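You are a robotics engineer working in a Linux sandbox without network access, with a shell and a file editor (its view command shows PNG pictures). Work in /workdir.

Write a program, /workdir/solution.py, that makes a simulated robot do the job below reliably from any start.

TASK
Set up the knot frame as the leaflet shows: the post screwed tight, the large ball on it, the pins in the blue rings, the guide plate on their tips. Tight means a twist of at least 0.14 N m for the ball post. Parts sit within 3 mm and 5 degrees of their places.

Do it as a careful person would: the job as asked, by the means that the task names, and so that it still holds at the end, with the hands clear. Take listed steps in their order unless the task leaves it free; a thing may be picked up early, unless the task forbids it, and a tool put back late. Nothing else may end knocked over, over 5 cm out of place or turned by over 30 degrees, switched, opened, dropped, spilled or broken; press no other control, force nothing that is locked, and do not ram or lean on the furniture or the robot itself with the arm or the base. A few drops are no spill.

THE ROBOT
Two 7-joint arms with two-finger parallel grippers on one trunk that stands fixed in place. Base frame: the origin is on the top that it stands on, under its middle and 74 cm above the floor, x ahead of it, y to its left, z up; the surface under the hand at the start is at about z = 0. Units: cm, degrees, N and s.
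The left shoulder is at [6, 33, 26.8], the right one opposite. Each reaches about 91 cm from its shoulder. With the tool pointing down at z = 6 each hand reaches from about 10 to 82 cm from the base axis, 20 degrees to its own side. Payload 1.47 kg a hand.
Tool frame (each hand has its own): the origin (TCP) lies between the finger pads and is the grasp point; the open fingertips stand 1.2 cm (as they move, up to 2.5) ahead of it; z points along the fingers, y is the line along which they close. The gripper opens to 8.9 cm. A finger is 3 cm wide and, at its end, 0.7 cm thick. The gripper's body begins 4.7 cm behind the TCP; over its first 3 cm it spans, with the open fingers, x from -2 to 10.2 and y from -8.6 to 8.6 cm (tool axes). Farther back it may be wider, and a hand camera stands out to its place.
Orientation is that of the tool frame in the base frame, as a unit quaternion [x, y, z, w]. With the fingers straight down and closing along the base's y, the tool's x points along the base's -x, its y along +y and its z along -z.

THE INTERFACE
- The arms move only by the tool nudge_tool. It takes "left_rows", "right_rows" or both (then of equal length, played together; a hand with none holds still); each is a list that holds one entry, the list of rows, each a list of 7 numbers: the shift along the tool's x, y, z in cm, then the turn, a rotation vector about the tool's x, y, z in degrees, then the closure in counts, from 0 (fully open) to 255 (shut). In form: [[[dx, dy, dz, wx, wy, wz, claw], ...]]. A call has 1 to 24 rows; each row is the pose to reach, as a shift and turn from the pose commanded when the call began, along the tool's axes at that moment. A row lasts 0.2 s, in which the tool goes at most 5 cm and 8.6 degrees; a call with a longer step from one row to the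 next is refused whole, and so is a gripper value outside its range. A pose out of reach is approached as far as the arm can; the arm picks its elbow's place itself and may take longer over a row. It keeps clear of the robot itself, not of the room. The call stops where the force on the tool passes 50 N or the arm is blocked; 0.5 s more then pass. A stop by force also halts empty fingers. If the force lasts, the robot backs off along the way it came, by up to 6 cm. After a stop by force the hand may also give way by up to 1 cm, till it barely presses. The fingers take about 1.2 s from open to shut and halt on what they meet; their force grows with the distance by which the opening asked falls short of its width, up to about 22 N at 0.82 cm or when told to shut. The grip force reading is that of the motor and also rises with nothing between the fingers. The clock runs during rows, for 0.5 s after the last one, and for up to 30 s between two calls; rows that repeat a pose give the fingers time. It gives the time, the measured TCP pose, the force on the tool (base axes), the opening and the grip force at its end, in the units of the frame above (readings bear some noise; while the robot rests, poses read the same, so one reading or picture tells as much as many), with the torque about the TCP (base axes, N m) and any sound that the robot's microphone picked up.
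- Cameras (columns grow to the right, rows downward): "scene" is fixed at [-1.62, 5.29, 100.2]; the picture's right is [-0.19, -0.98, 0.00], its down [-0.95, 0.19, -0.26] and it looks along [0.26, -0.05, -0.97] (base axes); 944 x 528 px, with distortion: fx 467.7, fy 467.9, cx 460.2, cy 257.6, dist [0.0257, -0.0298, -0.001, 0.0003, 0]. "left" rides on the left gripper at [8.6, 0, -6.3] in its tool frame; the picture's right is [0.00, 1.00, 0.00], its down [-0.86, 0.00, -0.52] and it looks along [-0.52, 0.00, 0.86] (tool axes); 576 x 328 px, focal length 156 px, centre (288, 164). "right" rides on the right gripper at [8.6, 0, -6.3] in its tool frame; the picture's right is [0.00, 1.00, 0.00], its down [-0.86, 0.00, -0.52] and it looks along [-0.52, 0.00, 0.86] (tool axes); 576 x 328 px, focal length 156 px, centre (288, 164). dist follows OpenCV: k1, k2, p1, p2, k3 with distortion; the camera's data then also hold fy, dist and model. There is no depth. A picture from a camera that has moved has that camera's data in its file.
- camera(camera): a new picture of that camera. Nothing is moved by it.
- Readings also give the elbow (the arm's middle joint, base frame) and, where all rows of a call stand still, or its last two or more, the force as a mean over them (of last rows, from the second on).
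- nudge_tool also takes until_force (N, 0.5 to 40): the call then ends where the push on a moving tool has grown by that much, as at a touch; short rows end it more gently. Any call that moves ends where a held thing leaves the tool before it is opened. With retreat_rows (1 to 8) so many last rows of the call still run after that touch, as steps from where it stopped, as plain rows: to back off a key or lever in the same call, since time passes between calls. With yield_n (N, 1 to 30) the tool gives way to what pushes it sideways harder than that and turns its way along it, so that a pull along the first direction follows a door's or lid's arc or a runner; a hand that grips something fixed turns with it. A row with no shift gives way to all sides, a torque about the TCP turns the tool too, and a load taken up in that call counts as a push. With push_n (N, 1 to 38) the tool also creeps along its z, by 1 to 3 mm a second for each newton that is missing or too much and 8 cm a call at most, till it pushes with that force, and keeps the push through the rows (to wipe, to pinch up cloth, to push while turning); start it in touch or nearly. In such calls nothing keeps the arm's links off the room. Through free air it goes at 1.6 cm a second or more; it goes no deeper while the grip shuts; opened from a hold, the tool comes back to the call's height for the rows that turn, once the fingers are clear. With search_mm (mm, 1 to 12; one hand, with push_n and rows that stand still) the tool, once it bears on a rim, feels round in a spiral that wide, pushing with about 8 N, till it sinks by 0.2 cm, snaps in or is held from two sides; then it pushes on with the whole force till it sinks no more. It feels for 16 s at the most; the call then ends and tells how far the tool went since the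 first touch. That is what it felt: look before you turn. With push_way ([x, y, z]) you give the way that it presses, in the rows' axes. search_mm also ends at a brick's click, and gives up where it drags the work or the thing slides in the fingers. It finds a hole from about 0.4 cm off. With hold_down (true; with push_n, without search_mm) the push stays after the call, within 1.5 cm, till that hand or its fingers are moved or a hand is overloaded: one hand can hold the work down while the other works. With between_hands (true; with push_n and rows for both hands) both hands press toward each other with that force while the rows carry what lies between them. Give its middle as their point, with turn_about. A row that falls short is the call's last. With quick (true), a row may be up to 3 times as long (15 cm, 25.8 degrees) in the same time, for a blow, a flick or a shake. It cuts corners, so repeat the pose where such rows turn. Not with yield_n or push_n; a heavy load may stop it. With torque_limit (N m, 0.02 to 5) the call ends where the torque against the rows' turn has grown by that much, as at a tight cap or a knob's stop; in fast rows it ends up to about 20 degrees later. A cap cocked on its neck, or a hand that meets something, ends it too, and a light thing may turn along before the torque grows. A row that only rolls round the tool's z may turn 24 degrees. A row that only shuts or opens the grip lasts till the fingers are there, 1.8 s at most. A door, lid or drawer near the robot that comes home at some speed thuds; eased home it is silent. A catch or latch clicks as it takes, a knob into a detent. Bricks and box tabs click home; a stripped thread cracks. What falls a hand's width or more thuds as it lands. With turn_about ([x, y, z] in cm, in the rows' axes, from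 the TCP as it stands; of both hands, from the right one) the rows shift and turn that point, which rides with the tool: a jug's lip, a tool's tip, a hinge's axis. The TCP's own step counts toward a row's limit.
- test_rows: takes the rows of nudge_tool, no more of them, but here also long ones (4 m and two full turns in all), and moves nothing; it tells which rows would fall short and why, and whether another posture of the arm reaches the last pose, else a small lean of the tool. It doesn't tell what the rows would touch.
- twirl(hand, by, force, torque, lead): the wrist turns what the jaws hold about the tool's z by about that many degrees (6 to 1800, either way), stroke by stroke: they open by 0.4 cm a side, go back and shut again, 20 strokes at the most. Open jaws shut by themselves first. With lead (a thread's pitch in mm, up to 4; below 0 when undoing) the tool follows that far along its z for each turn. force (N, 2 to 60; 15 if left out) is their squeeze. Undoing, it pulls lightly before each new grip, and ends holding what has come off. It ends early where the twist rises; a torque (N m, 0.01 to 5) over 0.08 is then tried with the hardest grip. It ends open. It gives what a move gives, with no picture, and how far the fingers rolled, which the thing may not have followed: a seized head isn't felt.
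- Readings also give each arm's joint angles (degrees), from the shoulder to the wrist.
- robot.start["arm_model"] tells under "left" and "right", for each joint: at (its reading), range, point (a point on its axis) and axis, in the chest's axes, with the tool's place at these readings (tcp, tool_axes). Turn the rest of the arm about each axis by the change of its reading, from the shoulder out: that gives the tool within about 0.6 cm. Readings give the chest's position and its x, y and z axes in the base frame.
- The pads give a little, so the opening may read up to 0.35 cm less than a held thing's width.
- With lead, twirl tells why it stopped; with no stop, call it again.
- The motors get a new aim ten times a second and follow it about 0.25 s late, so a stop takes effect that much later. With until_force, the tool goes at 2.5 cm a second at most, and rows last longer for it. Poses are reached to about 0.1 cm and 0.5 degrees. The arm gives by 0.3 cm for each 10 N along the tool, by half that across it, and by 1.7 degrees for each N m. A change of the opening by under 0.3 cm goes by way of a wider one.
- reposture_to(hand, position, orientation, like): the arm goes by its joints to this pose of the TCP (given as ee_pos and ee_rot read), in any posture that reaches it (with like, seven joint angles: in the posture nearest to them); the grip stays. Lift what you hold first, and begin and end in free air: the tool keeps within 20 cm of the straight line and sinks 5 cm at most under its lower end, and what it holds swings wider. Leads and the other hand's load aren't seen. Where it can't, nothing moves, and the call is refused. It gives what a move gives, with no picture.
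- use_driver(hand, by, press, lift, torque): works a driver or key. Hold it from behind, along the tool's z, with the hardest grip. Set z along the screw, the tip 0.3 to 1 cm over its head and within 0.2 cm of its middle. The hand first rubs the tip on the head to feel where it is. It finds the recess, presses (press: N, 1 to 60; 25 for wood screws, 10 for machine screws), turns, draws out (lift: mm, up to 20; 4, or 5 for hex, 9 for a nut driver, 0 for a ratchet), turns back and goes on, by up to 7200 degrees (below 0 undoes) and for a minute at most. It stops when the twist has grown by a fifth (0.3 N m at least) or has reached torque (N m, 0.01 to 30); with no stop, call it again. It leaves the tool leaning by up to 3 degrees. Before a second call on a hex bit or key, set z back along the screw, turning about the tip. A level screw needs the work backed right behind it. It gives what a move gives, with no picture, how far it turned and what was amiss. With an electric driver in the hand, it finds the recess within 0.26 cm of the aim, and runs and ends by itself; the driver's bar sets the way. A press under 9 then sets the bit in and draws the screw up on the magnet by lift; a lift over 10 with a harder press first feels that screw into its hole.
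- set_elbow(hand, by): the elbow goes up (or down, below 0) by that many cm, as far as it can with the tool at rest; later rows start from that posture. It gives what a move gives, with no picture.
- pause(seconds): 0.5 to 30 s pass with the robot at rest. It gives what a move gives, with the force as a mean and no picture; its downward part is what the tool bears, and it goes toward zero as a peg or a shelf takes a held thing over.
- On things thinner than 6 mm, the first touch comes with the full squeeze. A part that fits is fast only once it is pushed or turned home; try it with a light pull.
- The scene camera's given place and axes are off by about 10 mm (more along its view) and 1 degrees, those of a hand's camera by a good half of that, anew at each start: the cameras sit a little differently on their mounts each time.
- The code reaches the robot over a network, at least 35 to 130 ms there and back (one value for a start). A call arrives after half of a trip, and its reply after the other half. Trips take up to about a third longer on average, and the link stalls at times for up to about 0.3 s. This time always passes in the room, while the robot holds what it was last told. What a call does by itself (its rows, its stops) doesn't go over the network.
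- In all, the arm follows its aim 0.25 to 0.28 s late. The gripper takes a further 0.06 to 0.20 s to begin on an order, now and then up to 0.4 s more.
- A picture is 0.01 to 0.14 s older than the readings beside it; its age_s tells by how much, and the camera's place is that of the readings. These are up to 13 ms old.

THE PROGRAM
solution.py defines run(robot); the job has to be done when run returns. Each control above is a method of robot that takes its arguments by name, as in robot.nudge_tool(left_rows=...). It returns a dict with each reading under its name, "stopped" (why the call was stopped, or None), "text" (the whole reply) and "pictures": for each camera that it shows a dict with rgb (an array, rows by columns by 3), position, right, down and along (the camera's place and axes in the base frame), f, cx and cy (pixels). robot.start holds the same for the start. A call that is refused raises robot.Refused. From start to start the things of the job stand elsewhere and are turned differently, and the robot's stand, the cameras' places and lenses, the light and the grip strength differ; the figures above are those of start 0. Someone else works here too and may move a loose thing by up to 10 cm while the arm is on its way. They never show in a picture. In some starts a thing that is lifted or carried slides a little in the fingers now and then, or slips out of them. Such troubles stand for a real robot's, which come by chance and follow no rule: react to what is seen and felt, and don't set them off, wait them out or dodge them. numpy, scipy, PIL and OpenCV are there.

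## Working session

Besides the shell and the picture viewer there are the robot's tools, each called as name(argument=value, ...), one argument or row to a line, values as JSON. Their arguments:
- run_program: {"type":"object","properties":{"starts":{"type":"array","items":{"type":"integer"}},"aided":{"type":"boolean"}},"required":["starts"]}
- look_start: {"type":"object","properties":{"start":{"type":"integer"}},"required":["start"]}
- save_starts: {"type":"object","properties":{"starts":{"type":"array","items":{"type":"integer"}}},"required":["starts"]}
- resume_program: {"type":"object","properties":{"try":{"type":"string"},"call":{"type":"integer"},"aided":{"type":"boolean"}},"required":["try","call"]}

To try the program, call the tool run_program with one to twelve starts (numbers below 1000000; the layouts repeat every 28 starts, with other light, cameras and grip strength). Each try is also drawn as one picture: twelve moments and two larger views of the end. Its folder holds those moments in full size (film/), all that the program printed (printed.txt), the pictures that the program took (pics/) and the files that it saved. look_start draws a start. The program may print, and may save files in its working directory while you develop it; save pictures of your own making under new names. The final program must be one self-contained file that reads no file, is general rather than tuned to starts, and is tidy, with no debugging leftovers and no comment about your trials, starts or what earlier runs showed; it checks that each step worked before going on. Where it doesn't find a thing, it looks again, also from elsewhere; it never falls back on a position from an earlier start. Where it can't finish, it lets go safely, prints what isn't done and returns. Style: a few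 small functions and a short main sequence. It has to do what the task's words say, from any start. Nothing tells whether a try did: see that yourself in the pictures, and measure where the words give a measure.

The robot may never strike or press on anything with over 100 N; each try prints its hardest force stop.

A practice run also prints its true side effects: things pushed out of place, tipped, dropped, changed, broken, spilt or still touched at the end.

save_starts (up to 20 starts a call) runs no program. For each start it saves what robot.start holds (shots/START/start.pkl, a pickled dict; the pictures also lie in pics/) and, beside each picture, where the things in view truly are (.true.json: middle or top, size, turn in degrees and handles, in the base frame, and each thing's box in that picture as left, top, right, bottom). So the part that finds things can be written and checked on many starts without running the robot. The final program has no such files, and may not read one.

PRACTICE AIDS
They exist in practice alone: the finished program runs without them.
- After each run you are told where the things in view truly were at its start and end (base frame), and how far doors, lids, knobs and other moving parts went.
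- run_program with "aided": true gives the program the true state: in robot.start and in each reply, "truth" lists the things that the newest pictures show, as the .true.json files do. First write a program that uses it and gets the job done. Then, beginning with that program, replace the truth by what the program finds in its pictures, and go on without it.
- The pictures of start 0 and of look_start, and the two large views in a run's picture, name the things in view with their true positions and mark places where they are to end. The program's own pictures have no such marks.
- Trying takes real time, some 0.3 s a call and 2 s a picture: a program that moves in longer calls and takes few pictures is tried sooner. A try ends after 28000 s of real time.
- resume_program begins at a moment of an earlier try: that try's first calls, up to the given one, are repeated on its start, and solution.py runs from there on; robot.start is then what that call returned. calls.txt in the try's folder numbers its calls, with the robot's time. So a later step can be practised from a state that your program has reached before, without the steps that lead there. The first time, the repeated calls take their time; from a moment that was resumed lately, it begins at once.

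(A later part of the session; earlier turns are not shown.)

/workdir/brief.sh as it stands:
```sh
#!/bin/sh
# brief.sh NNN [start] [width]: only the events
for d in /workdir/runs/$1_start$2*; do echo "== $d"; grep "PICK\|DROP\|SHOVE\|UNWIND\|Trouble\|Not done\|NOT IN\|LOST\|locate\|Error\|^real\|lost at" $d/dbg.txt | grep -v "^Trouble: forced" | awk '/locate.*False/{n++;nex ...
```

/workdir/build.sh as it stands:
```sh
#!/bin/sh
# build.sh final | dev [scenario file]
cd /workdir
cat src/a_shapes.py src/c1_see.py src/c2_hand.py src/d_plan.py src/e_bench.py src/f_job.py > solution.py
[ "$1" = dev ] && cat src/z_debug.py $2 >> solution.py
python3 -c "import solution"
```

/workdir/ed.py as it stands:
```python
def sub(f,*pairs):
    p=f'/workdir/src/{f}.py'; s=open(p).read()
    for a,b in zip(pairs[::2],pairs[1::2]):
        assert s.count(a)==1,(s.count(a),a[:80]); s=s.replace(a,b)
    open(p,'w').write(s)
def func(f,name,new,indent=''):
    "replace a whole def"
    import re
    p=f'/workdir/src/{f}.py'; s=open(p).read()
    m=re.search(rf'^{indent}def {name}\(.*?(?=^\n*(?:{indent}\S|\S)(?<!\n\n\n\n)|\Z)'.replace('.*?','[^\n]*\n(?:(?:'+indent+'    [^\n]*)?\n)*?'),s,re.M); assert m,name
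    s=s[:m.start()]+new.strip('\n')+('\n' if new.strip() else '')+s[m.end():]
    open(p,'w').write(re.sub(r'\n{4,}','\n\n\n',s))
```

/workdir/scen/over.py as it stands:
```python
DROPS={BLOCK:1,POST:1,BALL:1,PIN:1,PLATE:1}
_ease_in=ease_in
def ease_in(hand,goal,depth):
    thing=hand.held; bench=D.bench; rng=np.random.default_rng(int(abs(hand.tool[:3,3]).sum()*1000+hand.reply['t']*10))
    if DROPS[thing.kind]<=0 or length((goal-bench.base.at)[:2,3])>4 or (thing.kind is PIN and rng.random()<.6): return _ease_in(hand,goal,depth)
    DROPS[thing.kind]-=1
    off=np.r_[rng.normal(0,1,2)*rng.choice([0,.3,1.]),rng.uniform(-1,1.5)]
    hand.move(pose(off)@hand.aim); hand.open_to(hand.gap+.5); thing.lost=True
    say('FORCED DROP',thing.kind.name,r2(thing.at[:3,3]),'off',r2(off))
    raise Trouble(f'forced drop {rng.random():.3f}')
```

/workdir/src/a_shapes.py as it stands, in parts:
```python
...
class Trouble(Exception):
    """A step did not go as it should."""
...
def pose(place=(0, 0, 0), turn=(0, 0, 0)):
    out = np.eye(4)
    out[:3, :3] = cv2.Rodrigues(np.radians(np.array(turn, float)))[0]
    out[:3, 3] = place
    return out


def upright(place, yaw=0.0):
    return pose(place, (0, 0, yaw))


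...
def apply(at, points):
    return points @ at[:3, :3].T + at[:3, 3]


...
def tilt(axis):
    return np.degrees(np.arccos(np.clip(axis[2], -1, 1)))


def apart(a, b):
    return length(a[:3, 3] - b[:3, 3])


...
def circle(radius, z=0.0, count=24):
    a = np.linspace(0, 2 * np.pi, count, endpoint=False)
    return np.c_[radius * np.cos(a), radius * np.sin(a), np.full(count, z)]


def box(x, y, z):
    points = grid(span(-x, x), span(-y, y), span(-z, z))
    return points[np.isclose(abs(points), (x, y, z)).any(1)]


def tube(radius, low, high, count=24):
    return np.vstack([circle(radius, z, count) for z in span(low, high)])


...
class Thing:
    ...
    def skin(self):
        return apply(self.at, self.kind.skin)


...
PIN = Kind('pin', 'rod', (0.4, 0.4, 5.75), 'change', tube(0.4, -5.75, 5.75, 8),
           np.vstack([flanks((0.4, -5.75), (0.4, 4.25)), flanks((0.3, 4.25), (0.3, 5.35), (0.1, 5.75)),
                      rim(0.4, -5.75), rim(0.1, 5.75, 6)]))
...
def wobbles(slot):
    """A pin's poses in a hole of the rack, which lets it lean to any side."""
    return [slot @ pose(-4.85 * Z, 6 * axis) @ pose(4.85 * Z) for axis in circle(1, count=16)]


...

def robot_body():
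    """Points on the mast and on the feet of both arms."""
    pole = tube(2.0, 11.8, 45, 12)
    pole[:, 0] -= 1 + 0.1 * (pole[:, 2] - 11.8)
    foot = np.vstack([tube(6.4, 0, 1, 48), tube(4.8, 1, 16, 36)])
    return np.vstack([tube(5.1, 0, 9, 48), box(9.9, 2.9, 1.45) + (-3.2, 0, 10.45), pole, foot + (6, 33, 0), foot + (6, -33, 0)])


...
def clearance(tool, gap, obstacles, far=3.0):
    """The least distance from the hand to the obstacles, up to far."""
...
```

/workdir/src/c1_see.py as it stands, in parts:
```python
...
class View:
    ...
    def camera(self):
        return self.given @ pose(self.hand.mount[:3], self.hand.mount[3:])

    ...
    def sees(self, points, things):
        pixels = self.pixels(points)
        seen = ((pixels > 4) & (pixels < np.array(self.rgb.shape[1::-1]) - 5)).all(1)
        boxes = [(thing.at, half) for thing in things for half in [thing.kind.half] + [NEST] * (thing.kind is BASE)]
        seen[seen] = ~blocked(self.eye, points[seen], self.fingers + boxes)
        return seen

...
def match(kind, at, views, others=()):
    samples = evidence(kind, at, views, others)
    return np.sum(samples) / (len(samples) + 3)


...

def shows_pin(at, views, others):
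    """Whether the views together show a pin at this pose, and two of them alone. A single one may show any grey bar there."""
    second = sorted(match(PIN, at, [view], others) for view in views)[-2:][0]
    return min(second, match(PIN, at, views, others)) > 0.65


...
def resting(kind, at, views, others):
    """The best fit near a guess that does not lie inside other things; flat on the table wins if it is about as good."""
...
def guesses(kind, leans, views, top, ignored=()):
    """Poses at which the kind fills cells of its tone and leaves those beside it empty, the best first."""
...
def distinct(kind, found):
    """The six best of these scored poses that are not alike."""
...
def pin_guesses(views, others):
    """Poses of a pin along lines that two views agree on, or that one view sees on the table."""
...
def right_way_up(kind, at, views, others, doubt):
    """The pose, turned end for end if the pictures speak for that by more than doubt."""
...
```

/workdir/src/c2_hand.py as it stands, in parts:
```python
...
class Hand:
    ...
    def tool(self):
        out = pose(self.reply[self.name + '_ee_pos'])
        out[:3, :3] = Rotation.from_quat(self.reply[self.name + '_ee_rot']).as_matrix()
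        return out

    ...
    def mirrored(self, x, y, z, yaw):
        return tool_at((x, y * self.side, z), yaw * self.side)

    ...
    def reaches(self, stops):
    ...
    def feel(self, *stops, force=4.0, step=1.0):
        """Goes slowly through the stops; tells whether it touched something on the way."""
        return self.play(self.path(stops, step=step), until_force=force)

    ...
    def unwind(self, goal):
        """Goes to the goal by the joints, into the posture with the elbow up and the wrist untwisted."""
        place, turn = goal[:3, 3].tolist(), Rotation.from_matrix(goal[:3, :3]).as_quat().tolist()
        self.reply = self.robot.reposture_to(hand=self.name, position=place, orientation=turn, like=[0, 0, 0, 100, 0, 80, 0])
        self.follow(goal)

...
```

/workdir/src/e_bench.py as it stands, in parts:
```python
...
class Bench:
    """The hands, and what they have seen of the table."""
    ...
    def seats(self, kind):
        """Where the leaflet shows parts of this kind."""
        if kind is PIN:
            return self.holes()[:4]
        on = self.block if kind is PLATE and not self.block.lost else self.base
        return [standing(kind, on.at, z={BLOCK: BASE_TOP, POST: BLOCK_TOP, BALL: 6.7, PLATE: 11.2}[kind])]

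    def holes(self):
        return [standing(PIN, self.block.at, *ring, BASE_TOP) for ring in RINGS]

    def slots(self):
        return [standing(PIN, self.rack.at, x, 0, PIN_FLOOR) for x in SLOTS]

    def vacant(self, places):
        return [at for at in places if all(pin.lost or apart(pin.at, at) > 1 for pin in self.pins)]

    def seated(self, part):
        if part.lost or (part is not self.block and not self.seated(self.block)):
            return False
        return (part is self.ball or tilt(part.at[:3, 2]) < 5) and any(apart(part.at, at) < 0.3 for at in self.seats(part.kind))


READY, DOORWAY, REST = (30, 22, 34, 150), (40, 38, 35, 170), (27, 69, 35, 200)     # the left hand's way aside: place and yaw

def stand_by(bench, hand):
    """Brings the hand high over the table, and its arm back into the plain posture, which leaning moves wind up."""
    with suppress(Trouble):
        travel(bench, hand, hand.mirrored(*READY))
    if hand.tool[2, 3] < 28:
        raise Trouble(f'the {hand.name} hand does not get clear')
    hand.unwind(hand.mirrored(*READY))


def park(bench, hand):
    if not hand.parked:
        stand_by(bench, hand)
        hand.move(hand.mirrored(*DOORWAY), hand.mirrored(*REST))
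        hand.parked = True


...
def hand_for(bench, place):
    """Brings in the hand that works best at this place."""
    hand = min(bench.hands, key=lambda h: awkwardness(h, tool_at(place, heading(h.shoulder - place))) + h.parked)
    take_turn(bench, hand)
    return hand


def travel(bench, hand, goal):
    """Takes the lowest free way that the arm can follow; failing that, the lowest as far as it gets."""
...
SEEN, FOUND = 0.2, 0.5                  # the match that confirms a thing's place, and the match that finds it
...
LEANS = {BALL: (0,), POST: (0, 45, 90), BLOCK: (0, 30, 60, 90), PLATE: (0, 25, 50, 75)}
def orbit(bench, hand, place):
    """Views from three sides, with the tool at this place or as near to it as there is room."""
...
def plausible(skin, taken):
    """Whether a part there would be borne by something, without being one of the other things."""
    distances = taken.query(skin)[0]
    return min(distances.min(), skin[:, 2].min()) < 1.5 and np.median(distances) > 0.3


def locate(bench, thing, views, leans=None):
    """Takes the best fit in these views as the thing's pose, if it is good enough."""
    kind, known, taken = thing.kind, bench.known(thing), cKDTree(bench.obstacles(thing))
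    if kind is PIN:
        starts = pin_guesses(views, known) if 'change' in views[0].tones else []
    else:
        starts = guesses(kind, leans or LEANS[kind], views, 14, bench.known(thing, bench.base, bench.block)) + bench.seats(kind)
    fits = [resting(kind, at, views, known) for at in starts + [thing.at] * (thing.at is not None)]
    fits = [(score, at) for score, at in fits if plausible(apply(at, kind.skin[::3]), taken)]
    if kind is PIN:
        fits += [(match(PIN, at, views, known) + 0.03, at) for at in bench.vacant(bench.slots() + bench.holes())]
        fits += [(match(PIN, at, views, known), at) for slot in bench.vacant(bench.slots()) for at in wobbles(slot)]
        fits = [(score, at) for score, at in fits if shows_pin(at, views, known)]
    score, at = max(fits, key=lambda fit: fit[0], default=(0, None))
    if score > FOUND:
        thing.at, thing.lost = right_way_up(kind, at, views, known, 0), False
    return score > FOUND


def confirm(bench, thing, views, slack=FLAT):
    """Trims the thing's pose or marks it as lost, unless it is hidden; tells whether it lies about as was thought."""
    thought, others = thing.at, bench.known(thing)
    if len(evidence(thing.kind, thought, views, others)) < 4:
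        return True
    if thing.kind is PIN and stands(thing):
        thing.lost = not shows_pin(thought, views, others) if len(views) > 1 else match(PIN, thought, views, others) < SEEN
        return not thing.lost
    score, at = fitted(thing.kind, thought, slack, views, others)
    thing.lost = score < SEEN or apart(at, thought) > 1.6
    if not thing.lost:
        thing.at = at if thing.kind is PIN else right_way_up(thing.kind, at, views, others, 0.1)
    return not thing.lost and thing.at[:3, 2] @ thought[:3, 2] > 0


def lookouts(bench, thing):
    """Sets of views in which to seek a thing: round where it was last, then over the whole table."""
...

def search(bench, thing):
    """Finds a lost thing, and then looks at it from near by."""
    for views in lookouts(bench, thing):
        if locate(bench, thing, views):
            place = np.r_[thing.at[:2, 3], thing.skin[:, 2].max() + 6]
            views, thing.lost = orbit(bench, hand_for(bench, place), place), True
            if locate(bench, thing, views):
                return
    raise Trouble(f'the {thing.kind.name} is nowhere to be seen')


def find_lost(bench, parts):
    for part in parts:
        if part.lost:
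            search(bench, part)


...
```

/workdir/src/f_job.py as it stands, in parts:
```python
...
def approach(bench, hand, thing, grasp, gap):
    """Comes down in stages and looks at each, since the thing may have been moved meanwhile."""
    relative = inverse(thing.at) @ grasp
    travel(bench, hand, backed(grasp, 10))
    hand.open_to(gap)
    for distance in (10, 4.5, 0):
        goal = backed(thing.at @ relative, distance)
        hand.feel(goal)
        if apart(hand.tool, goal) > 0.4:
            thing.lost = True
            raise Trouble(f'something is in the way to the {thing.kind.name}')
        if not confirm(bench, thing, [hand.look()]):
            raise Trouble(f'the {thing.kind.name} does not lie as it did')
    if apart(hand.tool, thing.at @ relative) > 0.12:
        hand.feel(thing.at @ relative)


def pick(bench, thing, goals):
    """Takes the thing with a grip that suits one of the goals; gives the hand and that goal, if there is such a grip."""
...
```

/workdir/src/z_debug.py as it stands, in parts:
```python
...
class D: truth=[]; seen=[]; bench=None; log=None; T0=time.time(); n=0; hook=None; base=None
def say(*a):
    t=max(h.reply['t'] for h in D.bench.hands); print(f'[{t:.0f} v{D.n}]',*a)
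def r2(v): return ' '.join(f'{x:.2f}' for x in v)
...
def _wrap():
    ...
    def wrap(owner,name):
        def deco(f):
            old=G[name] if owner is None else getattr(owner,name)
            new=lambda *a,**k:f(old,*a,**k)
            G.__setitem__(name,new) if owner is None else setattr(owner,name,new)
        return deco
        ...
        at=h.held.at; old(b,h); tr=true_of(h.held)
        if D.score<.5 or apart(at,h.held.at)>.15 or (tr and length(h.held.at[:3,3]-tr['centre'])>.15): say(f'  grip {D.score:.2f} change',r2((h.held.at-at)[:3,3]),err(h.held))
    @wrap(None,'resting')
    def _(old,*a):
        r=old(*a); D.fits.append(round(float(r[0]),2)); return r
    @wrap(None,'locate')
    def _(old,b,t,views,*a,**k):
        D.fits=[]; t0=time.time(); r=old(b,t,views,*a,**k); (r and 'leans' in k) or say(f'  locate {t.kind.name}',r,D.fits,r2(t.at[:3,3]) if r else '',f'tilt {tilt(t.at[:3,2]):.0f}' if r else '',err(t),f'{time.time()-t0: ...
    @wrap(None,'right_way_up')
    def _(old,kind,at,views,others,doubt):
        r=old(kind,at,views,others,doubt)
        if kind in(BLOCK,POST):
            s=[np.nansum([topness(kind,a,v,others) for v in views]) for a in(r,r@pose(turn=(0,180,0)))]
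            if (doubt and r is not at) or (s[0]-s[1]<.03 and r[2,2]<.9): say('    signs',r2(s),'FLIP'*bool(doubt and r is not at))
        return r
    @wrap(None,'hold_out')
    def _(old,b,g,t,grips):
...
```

```bash
cd /workdir; cp -r src old/src9; grep -h "confirm3 pin block" runs/03[0246]*/dbg.txt | grep -o "tilt [0-9.]*/[0-9]*" | sort | uniq -c | sort -k3 -n | tail -12 | tr '\n' ';'; echo; grep -c "confirm3 pin -*[0-9].*LOST" runs/03[0246]*/dbg.txt | grep -v ":0"; python3 - <<'E'
from ed import *
sub('a_shapes','''def robot_body():
''','''MAST_PLATE = pose((-3.2, 0, 10.45)), (9.9, 2.9, 1.45)       # its pose and half its size


def robot_body():
''','''    return np.vstack([tube(5.1, 0, 9, 48), box(9.9, 2.9, 1.45) + (-3.2, 0, 10.45), pole, foot + (6, 33, 0), foot + (6, -33, 0)])''',
'''    return np.vstack([tube(5.1, 0, 9, 48), apply(MAST_PLATE[0], box(*MAST_PLATE[1])), pole, foot + (6, 33, 0), foot + (6, -33, 0)])''')
sub('c1_see','self.fingers + boxes)','[*self.fingers, *boxes, MAST_PLATE])',
'def shows_pin(at, views, others):','def shows_pin(at, views, others, least=0.65):',
'match(PIN, at, views, others)) > 0.65','match(PIN, at, views, others)) > least')
s=open('src/e_bench.py').read()
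a=s.index('def locate('); b=s.index('def confirm(')
s=s[:a]+'''def racked(bench, views, known):
    """Fits of a pin in the rack's vacant holes. It mirrors the wood there, so a weaker match counts."""
    return [(match(PIN, at, views, known) + (0.18 if at is slot else 0.15), at) for slot in bench.vacant(bench.slots())
            for at in (slot, *wobbles(slot)) if shows_pin(at, views, known, 0.4)]


def sightings(bench, thing, views, leans=None):
    """The poses at which these views seem to show the thing, the best first."""
    kind, known, taken = thing.kind, bench.known(thing), cKDTree(bench.obstacles(thing))
    if kind is PIN:
        starts = pin_guesses(views, known) if 'change' in views[0].tones else []
    else:
        starts = guesses(kind, leans or LEANS[kind], views, 14, bench.known(thing, bench.base, bench.block)) + bench.seats(kind)
    fits = [resting(kind, at, views, known) for at in starts + [thing.at] * (thing.at is not None)]
    fits = [(score, at) for score, at in fits if plausible(apply(at, kind.skin[::3]), taken)]
    if kind is PIN:
        fits += [(match(PIN, at, views, known) + 0.03, at) for at in bench.vacant(bench.holes())]
        fits = [(score, at) for score, at in fits if shows_pin(at, views, known)] + racked(bench, views, known)
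    return distinct(kind, [(score, at) for score, at in fits if score > FOUND])


def locate(bench, thing, views, leans=None):
    """Takes the best sighting as the thing's pose; tells whether there is one."""
    found = sightings(bench, thing, views, leans)
    thing.lost = not found
    if found:
        thing.at = right_way_up(thing.kind, found[0], views, bench.known(thing), 0)
    return bool(found)


'''+s[b:]
a=s.index('def search('); b=s.index('def find_lost(')
s=s[:a]+'''def search(bench, thing):
    """Finds a lost thing, looking from near by wherever it seems to be."""
    last = thing.at
    for views in lookouts(bench, thing):
        for at in sightings(bench, thing, views)[:3]:
            thing.at, thing.lost = at, False
            place = np.r_[at[:2, 3], thing.skin[:, 2].max() + 6]
            near, thing.lost = orbit(bench, hand_for(bench, place), place), True
            if locate(bench, thing, near):
                return
            thing.at = last
    raise Trouble(f'the {thing.kind.name} is nowhere to be seen')


'''+s[b:]
a=s.index('def stand_by('); b=s.index('def park(')
s=s[:a]+'''def climb(bench, hand):
    """Gets a cramped arm's hand up in short steps, each slanting to a side that is free and in reach."""
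    obstacles = bench.obstacles(hand.held)
    while hand.tool[2, 3] < 28:
        margin = min(1, clearance(hand.tool, hand.gap, obstacles))
        steps = sorted((pose(way) @ hand.aim for way in circle(3, 3, 8)), key=lambda to: apart(to, hand.mirrored(*READY)))
        step = next((to for to in steps if clearance(to, hand.gap, obstacles) >= margin and hand.reaches([to])), None)
        if step is None or hand.feel(step):
            raise Trouble(f'the {hand.name} hand does not get clear')


def stand_by(bench, hand):
    """Brings the hand high over the table, and its arm back into the plain posture, which leaning moves wind up."""
    with suppress(Trouble):
        travel(bench, hand, hand.mirrored(*READY))
    climb(bench, hand)
    hand.unwind(hand.mirrored(*READY))


'''+s[b:]
open('src/e_bench.py','w').write(s)
sub('e_bench','tilt(part.at[:3, 2]) < 5)','tilt(part.at[:3, 2]) < 4)')
sub('f_job','''        hand.feel(goal)
        if apart(hand.tool, goal) > 0.4:
            thing.lost = True''','''        if hand.feel(goal) and apart(hand.tool, goal) > 0.4:
            thing.lost = True''','''        hand.feel(thing.at @ relative)
''','''        hand.feel(thing.at @ relative)
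    if apart(hand.tool, thing.at @ relative) > 0.4:
        raise Trouble(f'the {hand.name} hand does not get to the {thing.kind.name}')
''')
sub('z_debug','''    @wrap(None,'right_way_up')''','''    @wrap(None,'sightings')
    def _(old,b,t,views,*a):
        D.fits=[]; r=old(b,t,views,*a)
        if not a: say(f'  sighted {t.kind.name}',len(r),*[r2(at[:3,3])+f' t{tilt(at[:3,2]):.0f};' for at in r[:3]])
        return r
    @wrap(None,'climb')
    def _(old,b,h):
        z=h.tool[2,3]; old(b,h)
        if z<28: say('  CLIMBED from',z,'to',r2(h.tool[:3,3]))
    @wrap(None,'right_way_up')''')
E
cat > scen/climb.py <<'E'
def scenario(robot):
    robot.start['pictures']={n:robot.camera(camera=n)['pictures'][n] for n in('left','right')}
    b=Bench(robot); b.hands[1].parked=True
    b.base.at,b.base.lost=upright((23.3,-1,.6)),False; b.block.at,b.block.lost=upright((23.3,-1,2.45)),False
    b.hands[0].claw=60
    stand_by(b,b.hands[0]); print(b.hands[0].tool,b.hands[0].joints)
E
./build.sh dev scen/climb.py
```

```text
      1 tilt 31.1/31;      1 tilt 65.7/65;      1 tilt 71.3/71;      1 tilt 98.4/98;      1 tilt 100.9/101;      1 tilt 101.9/102;
```

resume_program(
  try="036_start19",
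  call=166,
  aided=true,
)

```text
start 19: the program ran to its end; ended at 308 s after 31 calls; force stops 0; side effects: none; picture: runs/038_start19/film.png
truly, at the start (base frame, cm): pin block middle [18.5, 14.0, 1.3], turned -165.0 degrees; large core ball middle [38.5, -16.9, 1.9], turned -76.0 degrees; frame pin middle [21.5, -14.2, 6.2], turned 90.0 degrees; frame pin middle [25.0, -16.1, 6.2], turned 90.0 degrees; frame pin middle [28.6, -17.9, 6.2], turned 90.0 degrees; frame pin middle [32.1, -19.8, 6.2], turned 90.0 degrees; guide plate middle [12.5, -6.9, 0.5], turned 17.0 degrees; ball post middle [41.1, 15.9, 1.6], turned 5.0 degrees; knot frame leaflet middle [55.5, 7.2, 13.3], turned -94.0 degrees; small core ball middle [35.3, -7.9, 2.1], turned 90.0 degrees; spindle cap middle [38.8, 29.0, 0.9], turned -90.0 degrees; thumb nut middle [32.8, 30.0, 0.8], turned -90.0 degrees; red buckle tongue middle [22.9, 27.2, 0.7], turned -10.0 degrees; short post middle [32.1, 38.7, 3.1], turned 96.0 degrees; green bobbin middle [40.3, 43.5, 2.2], turned 90.0 degrees
truly, at the end (base frame, cm): pin block middle [23.3, -1.0, 2.5], turned -90.0 degrees; large core ball middle [38.5, -16.9, 1.9], turned -76.0 degrees; frame pin middle [21.5, -14.2, 6.2], turned 90.0 degrees; frame pin middle [25.0, -16.1, 6.2], turned 90.0 degrees; frame pin middle [28.6, -17.9, 6.2], turned 90.0 degrees; frame pin middle [32.1, -19.8, 6.2], turned 90.0 degrees; guide plate middle [12.5, -6.9, 0.5], turned 17.0 degrees; ball post middle [41.1, 15.9, 1.6], turned 5.0 degrees; thumb nut middle [32.8, 30.0, 0.8], turned -90.0 degrees; red buckle tongue middle [22.9, 27.2, 0.7], turned -10.0 degrees; short post middle [32.1, 38.7, 3.1], turned 96.0 degrees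; knot frame leaflet middle [55.5, 7.2, 13.3], turned -94.0 degrees; green bobbin middle [40.3, 43.5, 2.2], turned 90.0 degrees; bobbin spindle middle [39.8, 52.4, 4.2], turned 90.0 degrees; small core ball middle [35.3, -7.9, 2.1], turned 90.0 degrees
```

```bash
cd /workdir; cat runs/038_start19/dbg.txt | cut -c1-160 | uniq | tail -22; ./build.sh dev scen/over.py
```

```text
[279 v0]     unreachable left 2 30.00 22.00 34.00 150 [0. 0.]
[279 v0]     unreachable left 3 30.00 22.00 34.00 150 [0. 0.]
[279 v0]     unreachable left 2 30.00 22.00 34.00 150 [0. 0.]
[279 v0]     unreachable left 3 30.00 22.00 34.00 150 [0. 0.]
[279 v0]     unreachable left 2 30.00 22.00 34.00 150 [0. 0.]
[279 v0]     unreachable left 3 30.00 22.00 34.00 150 [0. 0.]
[279 v0]     unreachable left 2 30.00 22.00 34.00 150 [0. 0.]
[279 v0]     unreachable left 3 30.00 22.00 34.00 150 [0. 0.]
[281 v0]     lost at 23.29 5.22 6.82 aim 30.00 22.00 34.00 gap 6.84 
[281 v0]     unreachable left 1 23.29 8.22 9.82 90 [ 0. 59.]
[281 v0]     unreachable left 1 25.41 7.34 9.82 90 [ 0. 59.]
[281 v0]     unreachable left 1 21.17 7.34 9.82 90 [ 0. 59.]
[306 v0]   CLIMBED from 6.82 to 28.48 23.52 30.71
[308 v0]   UNWIND left [  56. -100.  -59.  158.  -18.   72.  -52.] [ 26. -42.  -1. 134.  -0.  88.  -5.] False
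[[ 0.86683298 -0.49859661  0.00141639 30.        ]
 [-0.49859261 -0.86683298 -0.00244868 22.01      ]
 [ 0.00244868  0.00141639 -0.999996   33.98      ]
 [ 0.          0.          0.          1.        ]] [25.7, -42.0, -0.8, 134.0, -0.4, 88.0, -4.8]
real 18
```

run_program(
  starts=[0,3,5,10,12,15,18,21],
  aided=true,
)

```text
start 0: the program ran to its end; ended at 525 s after 306 calls; force stops 0; side effects: none; picture: runs/039_start0/film.png
truly, at the start (base frame, cm): pin block middle [12.5, -6.1, 1.3], turned 179.0 degrees; large core ball middle [31.6, 15.1, 1.9], turned 17.0 degrees; frame pin middle [21.5, -9.2, 6.2], turned 90.0 degrees; frame pin middle [25.0, -11.1, 6.2], turned 90.0 degrees; frame pin middle [28.6, -12.9, 6.2], turned 90.0 degrees; frame pin middle [32.1, -14.8, 6.2], turned 90.0 degrees; guide plate middle [10.8, 10.8, 0.5], turned 112.0 degrees; ball post middle [21.6, -17.6, 1.6], turned -79.0 degrees; knot frame leaflet middle [53.9, -1.8, 13.3], turned -90.0 degrees; small core ball middle [35.3, -2.9, 2.1], turned 90.0 degrees; spindle cap middle [38.8, 34.0, 0.9], turned -90.0 degrees; thumb nut middle [32.8, 35.0, 0.8], turned -90.0 degrees; red buckle tongue middle [22.9, 32.2, 0.7], turned -10.0 degrees; short post middle [32.1, 43.7, 3.1], turned 96.0 degrees; green bobbin middle [40.3, 48.5, 2.2], turned 90.0 degrees
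truly, at the end (base frame, cm): pin block middle [23.3, 4.0, 2.5], turned -180.0 degrees; large core ball middle [31.6, 15.1, 1.9], turned 17.0 degrees; frame pin middle [21.5, -9.2, 6.2], turned 90.0 degrees; frame pin middle [25.0, -11.1, 6.2], turned 90.0 degrees; frame pin middle [28.6, -12.9, 6.2], turned 90.0 degrees; frame pin middle [32.1, -14.8, 6.2], turned 90.0 degrees; guide plate middle [10.8, 10.8, 0.5], turned 112.0 degrees; ball post middle [19.1, -5.0, 1.1], turned 95.0 degrees; bobbin spindle middle [39.8, 62.6, 4.2], turned 90.0 degrees; long post middle [32.0, 78.5, 3.1], turned -95.0 degrees; cuff loom bed middle [25.4, 60.0, 2.1], turned -90.0 degrees; orange bobbin middle [40.3, 71.5, 2.2], turned 90.0 degrees; bobbin spindle middle [39.8, 57.4, 4.2], turned 90.0 degrees; green bobbin middle [40.3, 48.5, 2.2], turned 90.0 degrees; cuff loom leaflet middle [58.6, 60.0, 13.3], turned -90.0 degrees; short post middle [32.1, 43.7, 3.1], turned 96.0 degrees

start 3: the program ran to its end; ended at 1317 s after 753 calls; force stops 0; side effects: none; picture: runs/039_start3/film.png
truly, at the start (base frame, cm): pin block middle [37.2, 19.8, 1.3], turned -88.0 degrees; large core ball middle [15.5, 29.5, 1.9], turned -168.0 degrees; frame pin middle [26.5, -9.2, 6.2], turned 90.0 degrees; frame pin middle [30.0, -11.0, 6.2], turned 90.0 degrees; frame pin middle [33.6, -12.9, 6.2], turned 90.0 degrees; frame pin middle [37.1, -14.8, 6.2], turned 90.0 degrees; guide plate middle [17.2, 17.3, 0.5], turned 117.0 degrees; ball post middle [30.4, 14.8, 1.6], turned 10.0 degrees; spindle cap middle [43.8, 34.0, 0.9], turned -90.0 degrees; thumb nut middle [37.8, 35.0, 0.8], turned -90.0 degrees; small core ball middle [40.3, -2.9, 2.1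], turned 90.0 degrees; short post middle [37.1, 43.7, 3.1], turned 96.0 degrees; knot frame leaflet middle [56.0, 0.8, 13.3], turned -96.0 degrees; red buckle tongue middle [27.9, 32.2, 0.7], turned -10.0 degrees; green bobbin middle [45.3, 48.5, 2.2], turned 90.0 degrees; bobbin spindle middle [44.8, 57.4, 4.2], turned 90.0 degrees
truly, at the end (base frame, cm): pin block middle [28.3, 4.0, 2.5], turned -90.0 degrees; large core ball middle [28.3, 4.0, 8.6], turned 114.0 degrees; frame pin middle [26.3, 6.1, 7.0], turned 94.0 degrees; frame pin middle [26.3, 2.1, 7.0], turned -102.0 degrees; frame pin middle [30.3, 6.1, 7.0], turned 123.0 degrees; frame pin middle [30.3, 2.0, 7.0], turned 123.0 degrees; guide plate middle [28.3, 4.1, 11.7], turned 88.0 degrees; ball post middle [28.3, 4.0, 5.3], turned 28.0 degrees; cuff loom bed middle [30.4, 60.0, 2.1], turned -90.0 degrees; long post middle [37.0, 78.5, 3.1], turned -95.0 degrees; bobbin spindle middle [44.8, 62.6, 4.2], turned 90.0 degrees; orange bobbin middle [45.3, 71.5, 2.2], turned 90.0 degrees; bobbin spindle middle [44.8, 57.4, 4.2], turned 90.0 degrees; green bobbin middle [45.3, 48.5, 2.2], turned 90.0 degrees; short post middle [37.1, 43.7, 3.1], turned 96.0 degrees

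start 5: the program ran to its end; ended at 1055 s after 584 calls; force stops 0; side effects: none; picture: runs/039_start5/film.png
truly, at the start (base frame, cm): pin block middle [34.9, 12.3, 1.3], turned -59.0 degrees; large core ball middle [35.0, -15.5, 1.9], turned -29.0 degrees; frame pin middle [26.5, -19.2, 6.2], turned 90.0 degrees; frame pin middle [30.0, -21.0, 6.2], turned 90.0 degrees; frame pin middle [33.6, -22.9, 6.2], turned 90.0 degrees; frame pin middle [37.1, -24.8, 6.2], turned 90.0 degrees; guide plate middle [38.0, 1.8, 0.5], turned 109.0 degrees; ball post middle [45.8, -4.8, 1.6], turned 173.0 degrees; spindle cap middle [43.8, 24.0, 0.9], turned -90.0 degrees; knot frame leaflet middle [60.4, -4.5, 13.3], turned -84.0 degrees; thumb nut middle [37.8, 25.0, 0.8], turned -90.0 degrees; red buckle tongue middle [27.9, 22.2, 0.7], turned -10.0 degrees; short post middle [37.1, 33.7, 3.1], turned 96.0 degrees; small core ball middle [40.3, -12.9, 2.1], turned 90.0 degrees; green bobbin middle [45.3, 38.5, 2.2], turned 90.0 degrees; bobbin spindle middle [44.8, 47.4, 4.2], turned 90.0 degrees
truly, at the end (base frame, cm): pin block middle [28.3, -6.0, 2.5], turned -90.0 degrees; large core ball middle [28.3, -6.0, 8.6], turned 81.0 degrees; frame pin middle [26.3, -4.0, 7.0], turned 168.0 degrees; frame pin middle [26.3, -8.0, 7.0], turned -146.0 degrees; frame pin middle [30.3, -4.0, 7.0], turned 123.0 degrees; frame pin middle [30.3, -8.0, 7.0], turned 123.0 degrees; guide plate middle [28.3, -6.1, 11.7], turned -90.0 degrees; ball post middle [28.3, -6.0, 5.3], turned 37.0 degrees; cuff loom bed middle [30.4, 50.0, 2.1], turned -90.0 degrees

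start 10: the program ran to its end; ended at 2000 s after 1141 calls; force stops 0; side effects: none; picture: runs/039_start10/film.png
truly, at the start (base frame, cm): pin block middle [13.4, -2.2, 1.3], turned 46.0 degrees; large core ball middle [14.1, 9.0, 1.9], turned 12.0 degrees; frame pin middle [26.5, -9.2, 6.2], turned 90.0 degrees; frame pin middle [30.0, -11.1, 6.2], turned 90.0 degrees; frame pin middle [33.6, -12.9, 6.2], turned 90.0 degrees; frame pin middle [37.1, -14.8, 6.2], turned 90.0 degrees; guide plate middle [36.7, 16.3, 0.5], turned -162.0 degrees; ball post middle [23.7, 15.3, 1.6], turned 59.0 degrees; spindle cap middle [43.8, 34.0, 0.9], turned -90.0 degrees; thumb nut middle [37.8, 35.0, 0.8], turned -90.0 degrees; knot frame leaflet middle [57.1, -5.2, 13.3], turned -99.0 degrees; small core ball middle [40.3, -2.9, 2.1], turned 90.0 degrees; red buckle tongue middle [27.9, 32.2, 0.7], turned -10.0 degrees; short post middle [37.1, 43.6, 3.1], turned 96.0 degrees; green bobbin middle [45.3, 48.5, 2.2], turned 90.0 degrees
truly, at the end (base frame, cm): pin block middle [28.3, 4.0, 2.5], turned -180.0 degrees; large core ball middle [28.3, 4.0, 8.6], turned 27.0 degrees; frame pin middle [26.3, 6.0, 7.0], turned 92.0 degrees; frame pin middle [26.3, 2.0, 7.0], turned 33.0 degrees; frame pin middle [30.3, 6.0, 7.0], turned -32.0 degrees; frame pin middle [30.3, 2.0, 7.0], turned 89.0 degrees; guide plate middle [28.3, 3.9, 11.7], turned -180.0 degrees; ball post middle [28.3, 4.0, 5.3], turned 19.0 degrees; cuff loom bed middle [30.4, 60.0, 2.1], turned -90.0 degrees; long post middle [37.0, 78.5, 3.1], turned -95.0 degrees; bobbin spindle middle [44.8, 62.6, 4.2], turned 90.0 degrees; orange bobbin middle [45.3, 71.5, 2.2], turned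 90.0 degrees; bobbin spindle middle [44.8, 57.4, 4.2], turned 90.0 degrees; green bobbin middle [45.3, 48.5, 2.2], turned 90.0 degrees; short post middle [37.1, 43.6, 3.1], turned 96.0 degrees

start 12: the program ran to its end; ended at 1237 s after 676 calls; force stops 0; side effects: none; picture: runs/039_start12/film.png
truly, at the start (base frame, cm): pin block middle [19.2, -17.1, 1.3], turned 71.0 degrees; large core ball middle [38.1, -32.8, 1.9], turned 73.0 degrees; frame pin middle [26.5, -19.2, 6.2], turned 90.0 degrees; frame pin middle [30.0, -21.1, 6.2], turned 90.0 degrees; frame pin middle [33.6, -22.9, 6.2], turned 90.0 degrees; frame pin middle [37.1, -24.8, 6.2], turned 90.0 degrees; guide plate middle [28.8, 7.3, 0.5], turned 5.0 degrees; knot frame leaflet middle [58.1, -5.0, 13.3], turned -89.0 degrees; small core ball middle [40.3, -12.9, 2.1], turned 90.0 degrees; spindle cap middle [43.8, 24.0, 0.9], turned -90.0 degrees; thumb nut middle [37.8, 25.0, 0.8], turned -90.0 degrees; red buckle tongue middle [27.9, 22.2, 0.7], turned -10.0 degrees
truly, at the end (base frame, cm): pin block middle [28.3, -6.0, 2.5], turned 0.0 degrees; large core ball middle [28.3, -6.0, 8.6], turned -158.0 degrees; frame pin middle [26.3, -8.0, 7.0], turned 167.0 degrees; frame pin middle [26.3, -4.0, 7.0], turned -147.0 degrees; frame pin middle [30.3, -8.1, 7.0], turned 123.0 degrees; frame pin middle [30.3, -4.0, 7.0], turned 133.0 degrees; guide plate middle [28.4, -6.1, 11.7], turned 0.0 degrees; ball post middle [28.3, -6.0, 5.3], turned -127.0 degrees; long post middle [37.0, 68.5, 3.1], turned -95.0 degrees; orange bobbin middle [45.3, 61.5, 2.2], turned 90.0 degrees; cuff loom bed middle [30.4, 50.0, 2.1], turned -90.0 degrees; bobbin spindle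 middle [44.8, 52.6, 4.2], turned 90.0 degrees; bobbin spindle middle [44.8, 47.4, 4.2], turned 90.0 degrees; white sample bracelet middle [29.4, 97.3, 0.9], turned -58.0 degrees

start 15: the program ran to its end; ended at 1164 s after 642 calls; force stops 0; side effects: none; picture: runs/039_start15/film.png
truly, at the start (base frame, cm): pin block middle [38.6, 19.7, 1.3], turned -125.0 degrees; large core ball middle [48.5, -19.4, 1.9], turned 86.0 degrees; frame pin middle [26.5, -9.2, 6.2], turned 90.0 degrees; frame pin middle [30.0, -11.1, 6.2], turned 90.0 degrees; frame pin middle [33.6, -12.9, 6.2], turned 90.0 degrees; frame pin middle [37.1, -14.8, 6.2], turned 90.0 degrees; guide plate middle [20.3, 18.1, 0.5], turned -70.0 degrees; ball post middle [40.3, 10.9, 1.6], turned -157.0 degrees; small core ball middle [40.3, -2.9, 2.1], turned 90.0 degrees; knot frame leaflet middle [57.0, 8.2, 13.3], turned -87.0 degrees; spindle cap middle [43.8, 34.0, 0.9], turned -90.0 degrees; thumb nut middle [37.8, 35.0, 0.8], turned -90.0 degrees; red buckle tongue middle [27.9, 32.2, 0.7], turned -10.0 degrees; short post middle [37.1, 43.6, 3.1], turned 96.0 degrees; green bobbin middle [45.3, 48.5, 2.2], turned 90.0 degrees; bobbin spindle middle [44.8, 57.4, 4.2], turned 90.0 degrees
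truly, at the end (base frame, cm): pin block middle [28.3, 4.0, 2.5], turned -180.0 degrees; large core ball middle [28.3, 4.0, 8.6], turned 73.0 degrees; frame pin middle [26.3, 2.0, 7.0], turned 168.0 degrees; frame pin middle [26.3, 6.0, 7.0], turned -147.0 degrees; frame pin middle [30.3, 2.0, 7.0], turned 123.0 degrees; frame pin middle [30.2, 6.1, 7.0], turned 123.0 degrees; guide plate middle [28.2, 4.0, 11.7], turned -90.0 degrees; ball post middle [28.3, 4.0, 5.3], turned 27.0 degrees; cuff loom bed middle [30.4, 60.0, 2.1], turned -90.0 degrees; long post middle [37.0, 78.5, 3.1], turned -95.0 degrees; bobbin spindle middle [44.8, 62.6, 4.2], turned 90.0 degrees; orange bobbin middle [45.3, 71.5, 2.2], turned 90.0 degrees; bobbin spindle middle [44.8, 57.4, 4.2], turned 90.0 degrees; green bobbin middle [45.3, 48.5, 2.2], turned 90.0 degrees; short post middle [37.1, 43.6, 3.1], turned 96.0 degrees

start 18: the program ran to its end; ended at 1537 s after 822 calls; force stops 0; side effects: none; picture: runs/039_start18/film.png
truly, at the start (base frame, cm): pin block middle [12.1, 14.6, 1.3], turned 37.0 degrees; large core ball middle [11.9, 0.3, 1.9], turned 54.0 degrees; frame pin middle [21.5, -14.2, 6.2], turned 90.0 degrees; frame pin middle [25.0, -16.1, 6.2], turned 90.0 degrees; frame pin middle [28.6, -17.9, 6.2], turned 90.0 degrees; frame pin middle [32.1, -19.8, 6.2], turned 90.0 degrees; guide plate middle [23.6, 19.1, 0.5], turned 173.0 degrees; ball post middle [15.8, -17.0, 1.6], turned 34.0 degrees; knot frame leaflet middle [54.8, -7.8, 13.3], turned -82.0 degrees; small core ball middle [35.3, -7.9, 2.1], turned 90.0 degrees; spindle cap middle [38.8, 29.0, 0.9], turned -90.0 degrees; thumb nut middle [32.8, 30.0, 0.8], turned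 -90.0 degrees; red buckle tongue middle [22.9, 27.2, 0.7], turned -10.0 degrees; short post middle [32.1, 38.7, 3.1], turned 96.0 degrees; green bobbin middle [40.3, 43.5, 2.2], turned 90.0 degrees
truly, at the end (base frame, cm): pin block middle [23.3, -1.0, 2.5], turned 89.0 degrees; large core ball middle [23.3, -1.0, 8.6], turned 105.0 degrees; frame pin middle [21.3, -3.0, 7.0], turned -19.0 degrees; frame pin middle [21.3, 1.0, 7.0], turned -147.0 degrees; frame pin middle [25.3, -3.0, 7.0], turned 123.0 degrees; frame pin middle [25.3, 1.0, 7.0], turned 122.0 degrees; guide plate middle [23.3, -1.0, 11.7], turned 180.0 degrees; ball post middle [23.3, -1.0, 5.3], turned -99.0 degrees; cuff loom bed middle [25.4, 55.0, 2.1], turned -90.0 degrees; cuff loom leaflet middle [58.6, 55.0, 13.3], turned -90.0 degrees; green bobbin middle [40.3, 43.5, 2.2], turned 90.0 degrees

start 21: the program ran to its end; ended at 1538 s after 889 calls; force stops 0; side effects: fist ball on the floor; picture: runs/039_start21/film.png
truly, at the start (base frame, cm): pin block middle [23.7, 22.9, 1.3], turned 132.0 degrees; frame pin middle [26.5, -9.2, 6.2], turned 90.0 degrees; frame pin middle [30.0, -11.0, 6.2], turned 90.0 degrees; frame pin middle [33.6, -12.9, 6.2], turned 90.0 degrees; frame pin middle [37.1, -14.8, 6.2], turned 90.0 degrees; guide plate middle [39.4, 15.6, 0.5], turned 34.0 degrees; ball post middle [40.9, -22.4, 1.6], turned 58.0 degrees; spindle cap middle [43.8, 34.0, 0.9], turned -90.0 degrees; thumb nut middle [37.8, 35.0, 0.8], turned -90.0 degrees; small core ball middle [40.3, -2.9, 2.1], turned 90.0 degrees; red buckle tongue middle [27.9, 32.2, 0.7], turned -10.0 degrees; knot frame leaflet middle [58.3, -3.0, 13.3], turned -85.0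 degrees; short post middle [37.1, 43.7, 3.1], turned 96.0 degrees; green bobbin middle [45.3, 48.5, 2.2], turned 90.0 degrees; bobbin spindle middle [44.8, 57.4, 4.2], turned 90.0 degrees
truly, at the end (base frame, cm): pin block middle [28.3, 4.0, 2.5], turned 90.0 degrees; frame pin middle [26.5, -9.2, 6.2], turned 90.0 degrees; frame pin middle [30.0, -11.0, 6.2], turned 90.0 degrees; frame pin middle [33.6, -12.9, 6.2], turned 90.0 degrees; frame pin middle [37.1, -14.8, 6.2], turned 90.0 degrees; guide plate middle [39.4, 15.6, 0.5], turned 34.0 degrees; ball post middle [28.3, 4.0, 5.3], turned 152.0 degrees; cuff loom bed middle [30.4, 60.0, 2.1], turned -90.0 degrees; bobbin spindle middle [44.8, 62.6, 4.2], turned 90.0 degrees; bobbin spindle middle [44.8, 57.4, 4.2], turned 90.0 degrees; green bobbin middle [45.3, 48.5, 2.2], turned 90.0 degrees; short post middle [37.1, 43.7, 3.1], turned 96.0 degrees
```

```bash
cd /workdir; cat runs/039_start0/dbg.txt | cut -c1-170 | uniq | tail -60; ./brief.sh 039 21 110 | head -20
```

```text
[79 v12] SURVEY -0.12 0.60 -1.48 -0.46 0.23 -0.34 | -0.41 -0.09 0.10 -0.14 -0.45 -0.43 |
    base .04 -.03 yaw .1;  rack .05 -.03 yaw .4; block -.05 -.12 -.05 yaw .2;  post -.01 -.01;  ball -.02 .02; plate -.04 -.03 yaw .5;
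[97 v12]   UNWIND right [-112.   49.  154.  133.  -20.   93.   19.] [ 25. -42.  -0. 134.  -0.  88.  -5.] True
[97 v12] PICK pin block at 12.45 -6.22 1.25 right yaw 179 lean -0,-15 open 8.2 room 0.7 real 72
[125 v17] FORCED DROP pin block 23.32 3.97 7.66 off 0.00 -0.00 -0.98
Trouble: forced drop 0.969
[142 v20]   sighted pin block 3 23.29 3.91 2.40 t0; 23.26 3.93 2.65 t18; 23.20 3.91 2.66 t21;
[157 v23]   locate pin block True [0.49, 0.76, 0.51, 0.2, 0.26, 0.1, 0.82, 0.82] 23.30 3.98 2.48 tilt 0 err 0.00 -0.02 -0.02 yaw -0.2 1.0s
[172 v26]   confirm3 pin block 0.88 moved 0.02 err -0.01 -0.03 -0.01 yaw -0.3
[172 v26] PICK ball post at 21.59 -17.61 1.60 right yaw 105 lean 0,0 open 4.8 room 1.0 real 114
[212 v31] FORCED DROP ball post 23.25 3.66 10.06 off -0.10 -0.29 0.90
Trouble: forced drop 0.189
[230 v34]   sighted ball post 1 19.17 -5.23 1.10 t90;
[244 v37]   locate ball post True [0.81, 0.82, 0.81, 0.46, 0.56, 0.54, -0.09, 0.82] 19.11 -5.05 1.10 tilt 90 err 0.01 -0.05 0.00 tilt 90.0/89 head 8/95.0 0.6s
[268 v40]   confirm3 pin block 0.88 moved 0.04 err -0.04 -0.03 -0.01 yaw 0.0
[268 v40] SHOVE ball post 19.11 -5.05 1.10
[268 v40]   shoved False
Trouble: there is no way to get the post screwed tight
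[284 v43]   sighted ball post 2 19.14 -5.16 1.10 t90; 32.70 35.85 1.10 t90;
[297 v46]     signs 0.01 -0.02 
[297 v46]   locate ball post True [0.8, 0.8, 0.8, 0.55, 0.55, 0.55, -0.12, 0.8] 19.13 -5.06 1.10 tilt 90 err 0.03 -0.06 0.00 tilt 90.0/89 head 8/95.0 0.6s
[312 v49]   confirm3 pin block 0.89 moved 0.03 err -0.03 -0.04 -0.03 yaw -0.1
[312 v49] SHOVE ball post 19.13 -5.06 1.10
[312 v49]   shoved False
Trouble: there is no way to get the post screwed tight
[329 v52]   sighted ball post 2 19.13 -5.22 1.10 t90; 32.67 35.79 1.10 t90;
[342 v55]   locate ball post True [0.81, 0.81, 0.83, 0.44, 0.53, 0.57, -0.07, 0.81] 19.09 -5.06 1.10 tilt 90 err -0.01 -0.06 0.00 tilt 90.0/89 head 9/95.0 0.6s
[356 v58]   confirm3 pin block 0.88 moved 0.04 err -0.03 -0.02 0.00 yaw -0.0
[356 v58] SHOVE ball post 19.09 -5.06 1.10
[356 v58]   shoved False
Trouble: there is no way to get the post screwed tight
[373 v61]   sighted ball post 2 19.11 -5.22 1.10 t90; 33.26 35.65 1.10 t90;
[386 v64]     signs 0.01 -0.02 
[386 v64]   locate ball post True [0.82, 0.82, 0.82, 0.39, 0.51, 0.43, -0.13, 0.82] 19.13 -5.05 1.10 tilt 90 err 0.03 -0.05 0.00 tilt 90.0/89 head 8/95.0 0.5s
[401 v67]   confirm3 pin block 0.88 moved 0.02 err -0.01 -0.04 -0.01 yaw -0.0
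[401 v67] SHOVE ball post 19.13 -5.05 1.10
[401 v67]   shoved False
Trouble: there is no way to get the post screwed tight
[417 v70]   sighted ball post 1 19.16 -5.18 1.10 t90;
[439 v73]   locate ball post True [0.8, 0.8, 0.8, 0.6, 0.45, 0.57, -0.12, 0.8] 19.13 -5.06 1.10 tilt 90 err 0.03 -0.06 0.00 tilt 90.0/89 head 9/95.0 0.6s
[455 v76]   confirm3 pin block 0.89 moved 0.03 err -0.03 -0.02 -0.02 yaw 0.1
[455 v76] SHOVE ball post 19.13 -5.06 1.10
[455 v76]   shoved False
Trouble: there is no way to get the post screwed tight
[471 v79]   sighted ball post 2 19.11 -5.19 1.10 t90; 33.19 35.57 1.10 t90;
[494 v82]   locate ball post True [0.81, 0.79, 0.8, 0.44, 0.52, 0.39, -0.14, 0.81] 19.16 -5.06 1.10 tilt 90 err 0.06 -0.06 0.00 tilt 90.0/89 head 8/95.0 0.6s
[509 v85]   confirm3 pin block 0.88 moved 0.01 err -0.03 -0.03 -0.01 yaw 0.1
[509 v85] SHOVE ball post 19.16 -5.06 1.10
[509 v85]   shoved False
Trouble: there is no way to get the post screwed tight
Not done: the post screwed tight
Not done: the large ball on the post
Not done: the pins in the blue rings
Not done: the guide plate on their tips
real 331
== /workdir/runs/039_start21
[94]   UNWIND right [-120.   47.  158.  133.  -16.   91.   14.] [ 26. -42.  -1. 134.  -0.  88.  -5.] True
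[94] PICK pin block at 23.7 22.9 1.25 right yaw -48 lean -0,15 room 3.0
[120] DROP pin block 27.4 6.51 8.50 off -0.86 2.47 -0.27
[149]   locate pin block 28.4 7.77 3.00 tilt 10 err 0.03 -0.03 0 tilt 10.3/11
[149] PICK pin block at 28.4 7.77 3.00 right yaw -101 lean -2,-15 room 1.3
[203] PICK ball post at 40.9 -22.4 1.60 right yaw 120 lean 0,0 room 2.0
[233] DROP ball post 28.2 3.97 8.42 off -0.09 0.05 -0.69
[263]   locate ball post 28.3 4.00 5.80 tilt 1 err 0 0 0 tilt 1.2/0
[277] PICK ball post at 28.3 3.99 5.83 right yaw -121 lean -0,0 room 1.5
[419] PICK large ball at 13.7 0.83 1.90 right yaw 180 lean 0,0 room 0.9
[445] DROP large ball 28.9 4.01 12.0 off 0.63 0.03 0.99
Trouble: the large ball is nowhere to be seen
Trouble: the large ball is nowhere to be seen
Trouble: the large ball is nowhere to be seen
Trouble: the large ball is nowhere to be seen
Trouble: the large ball is nowhere to be seen
Trouble: the large ball is nowhere to be seen
Not done: the large ball on the post
Not done: the pins in the blue rings
```

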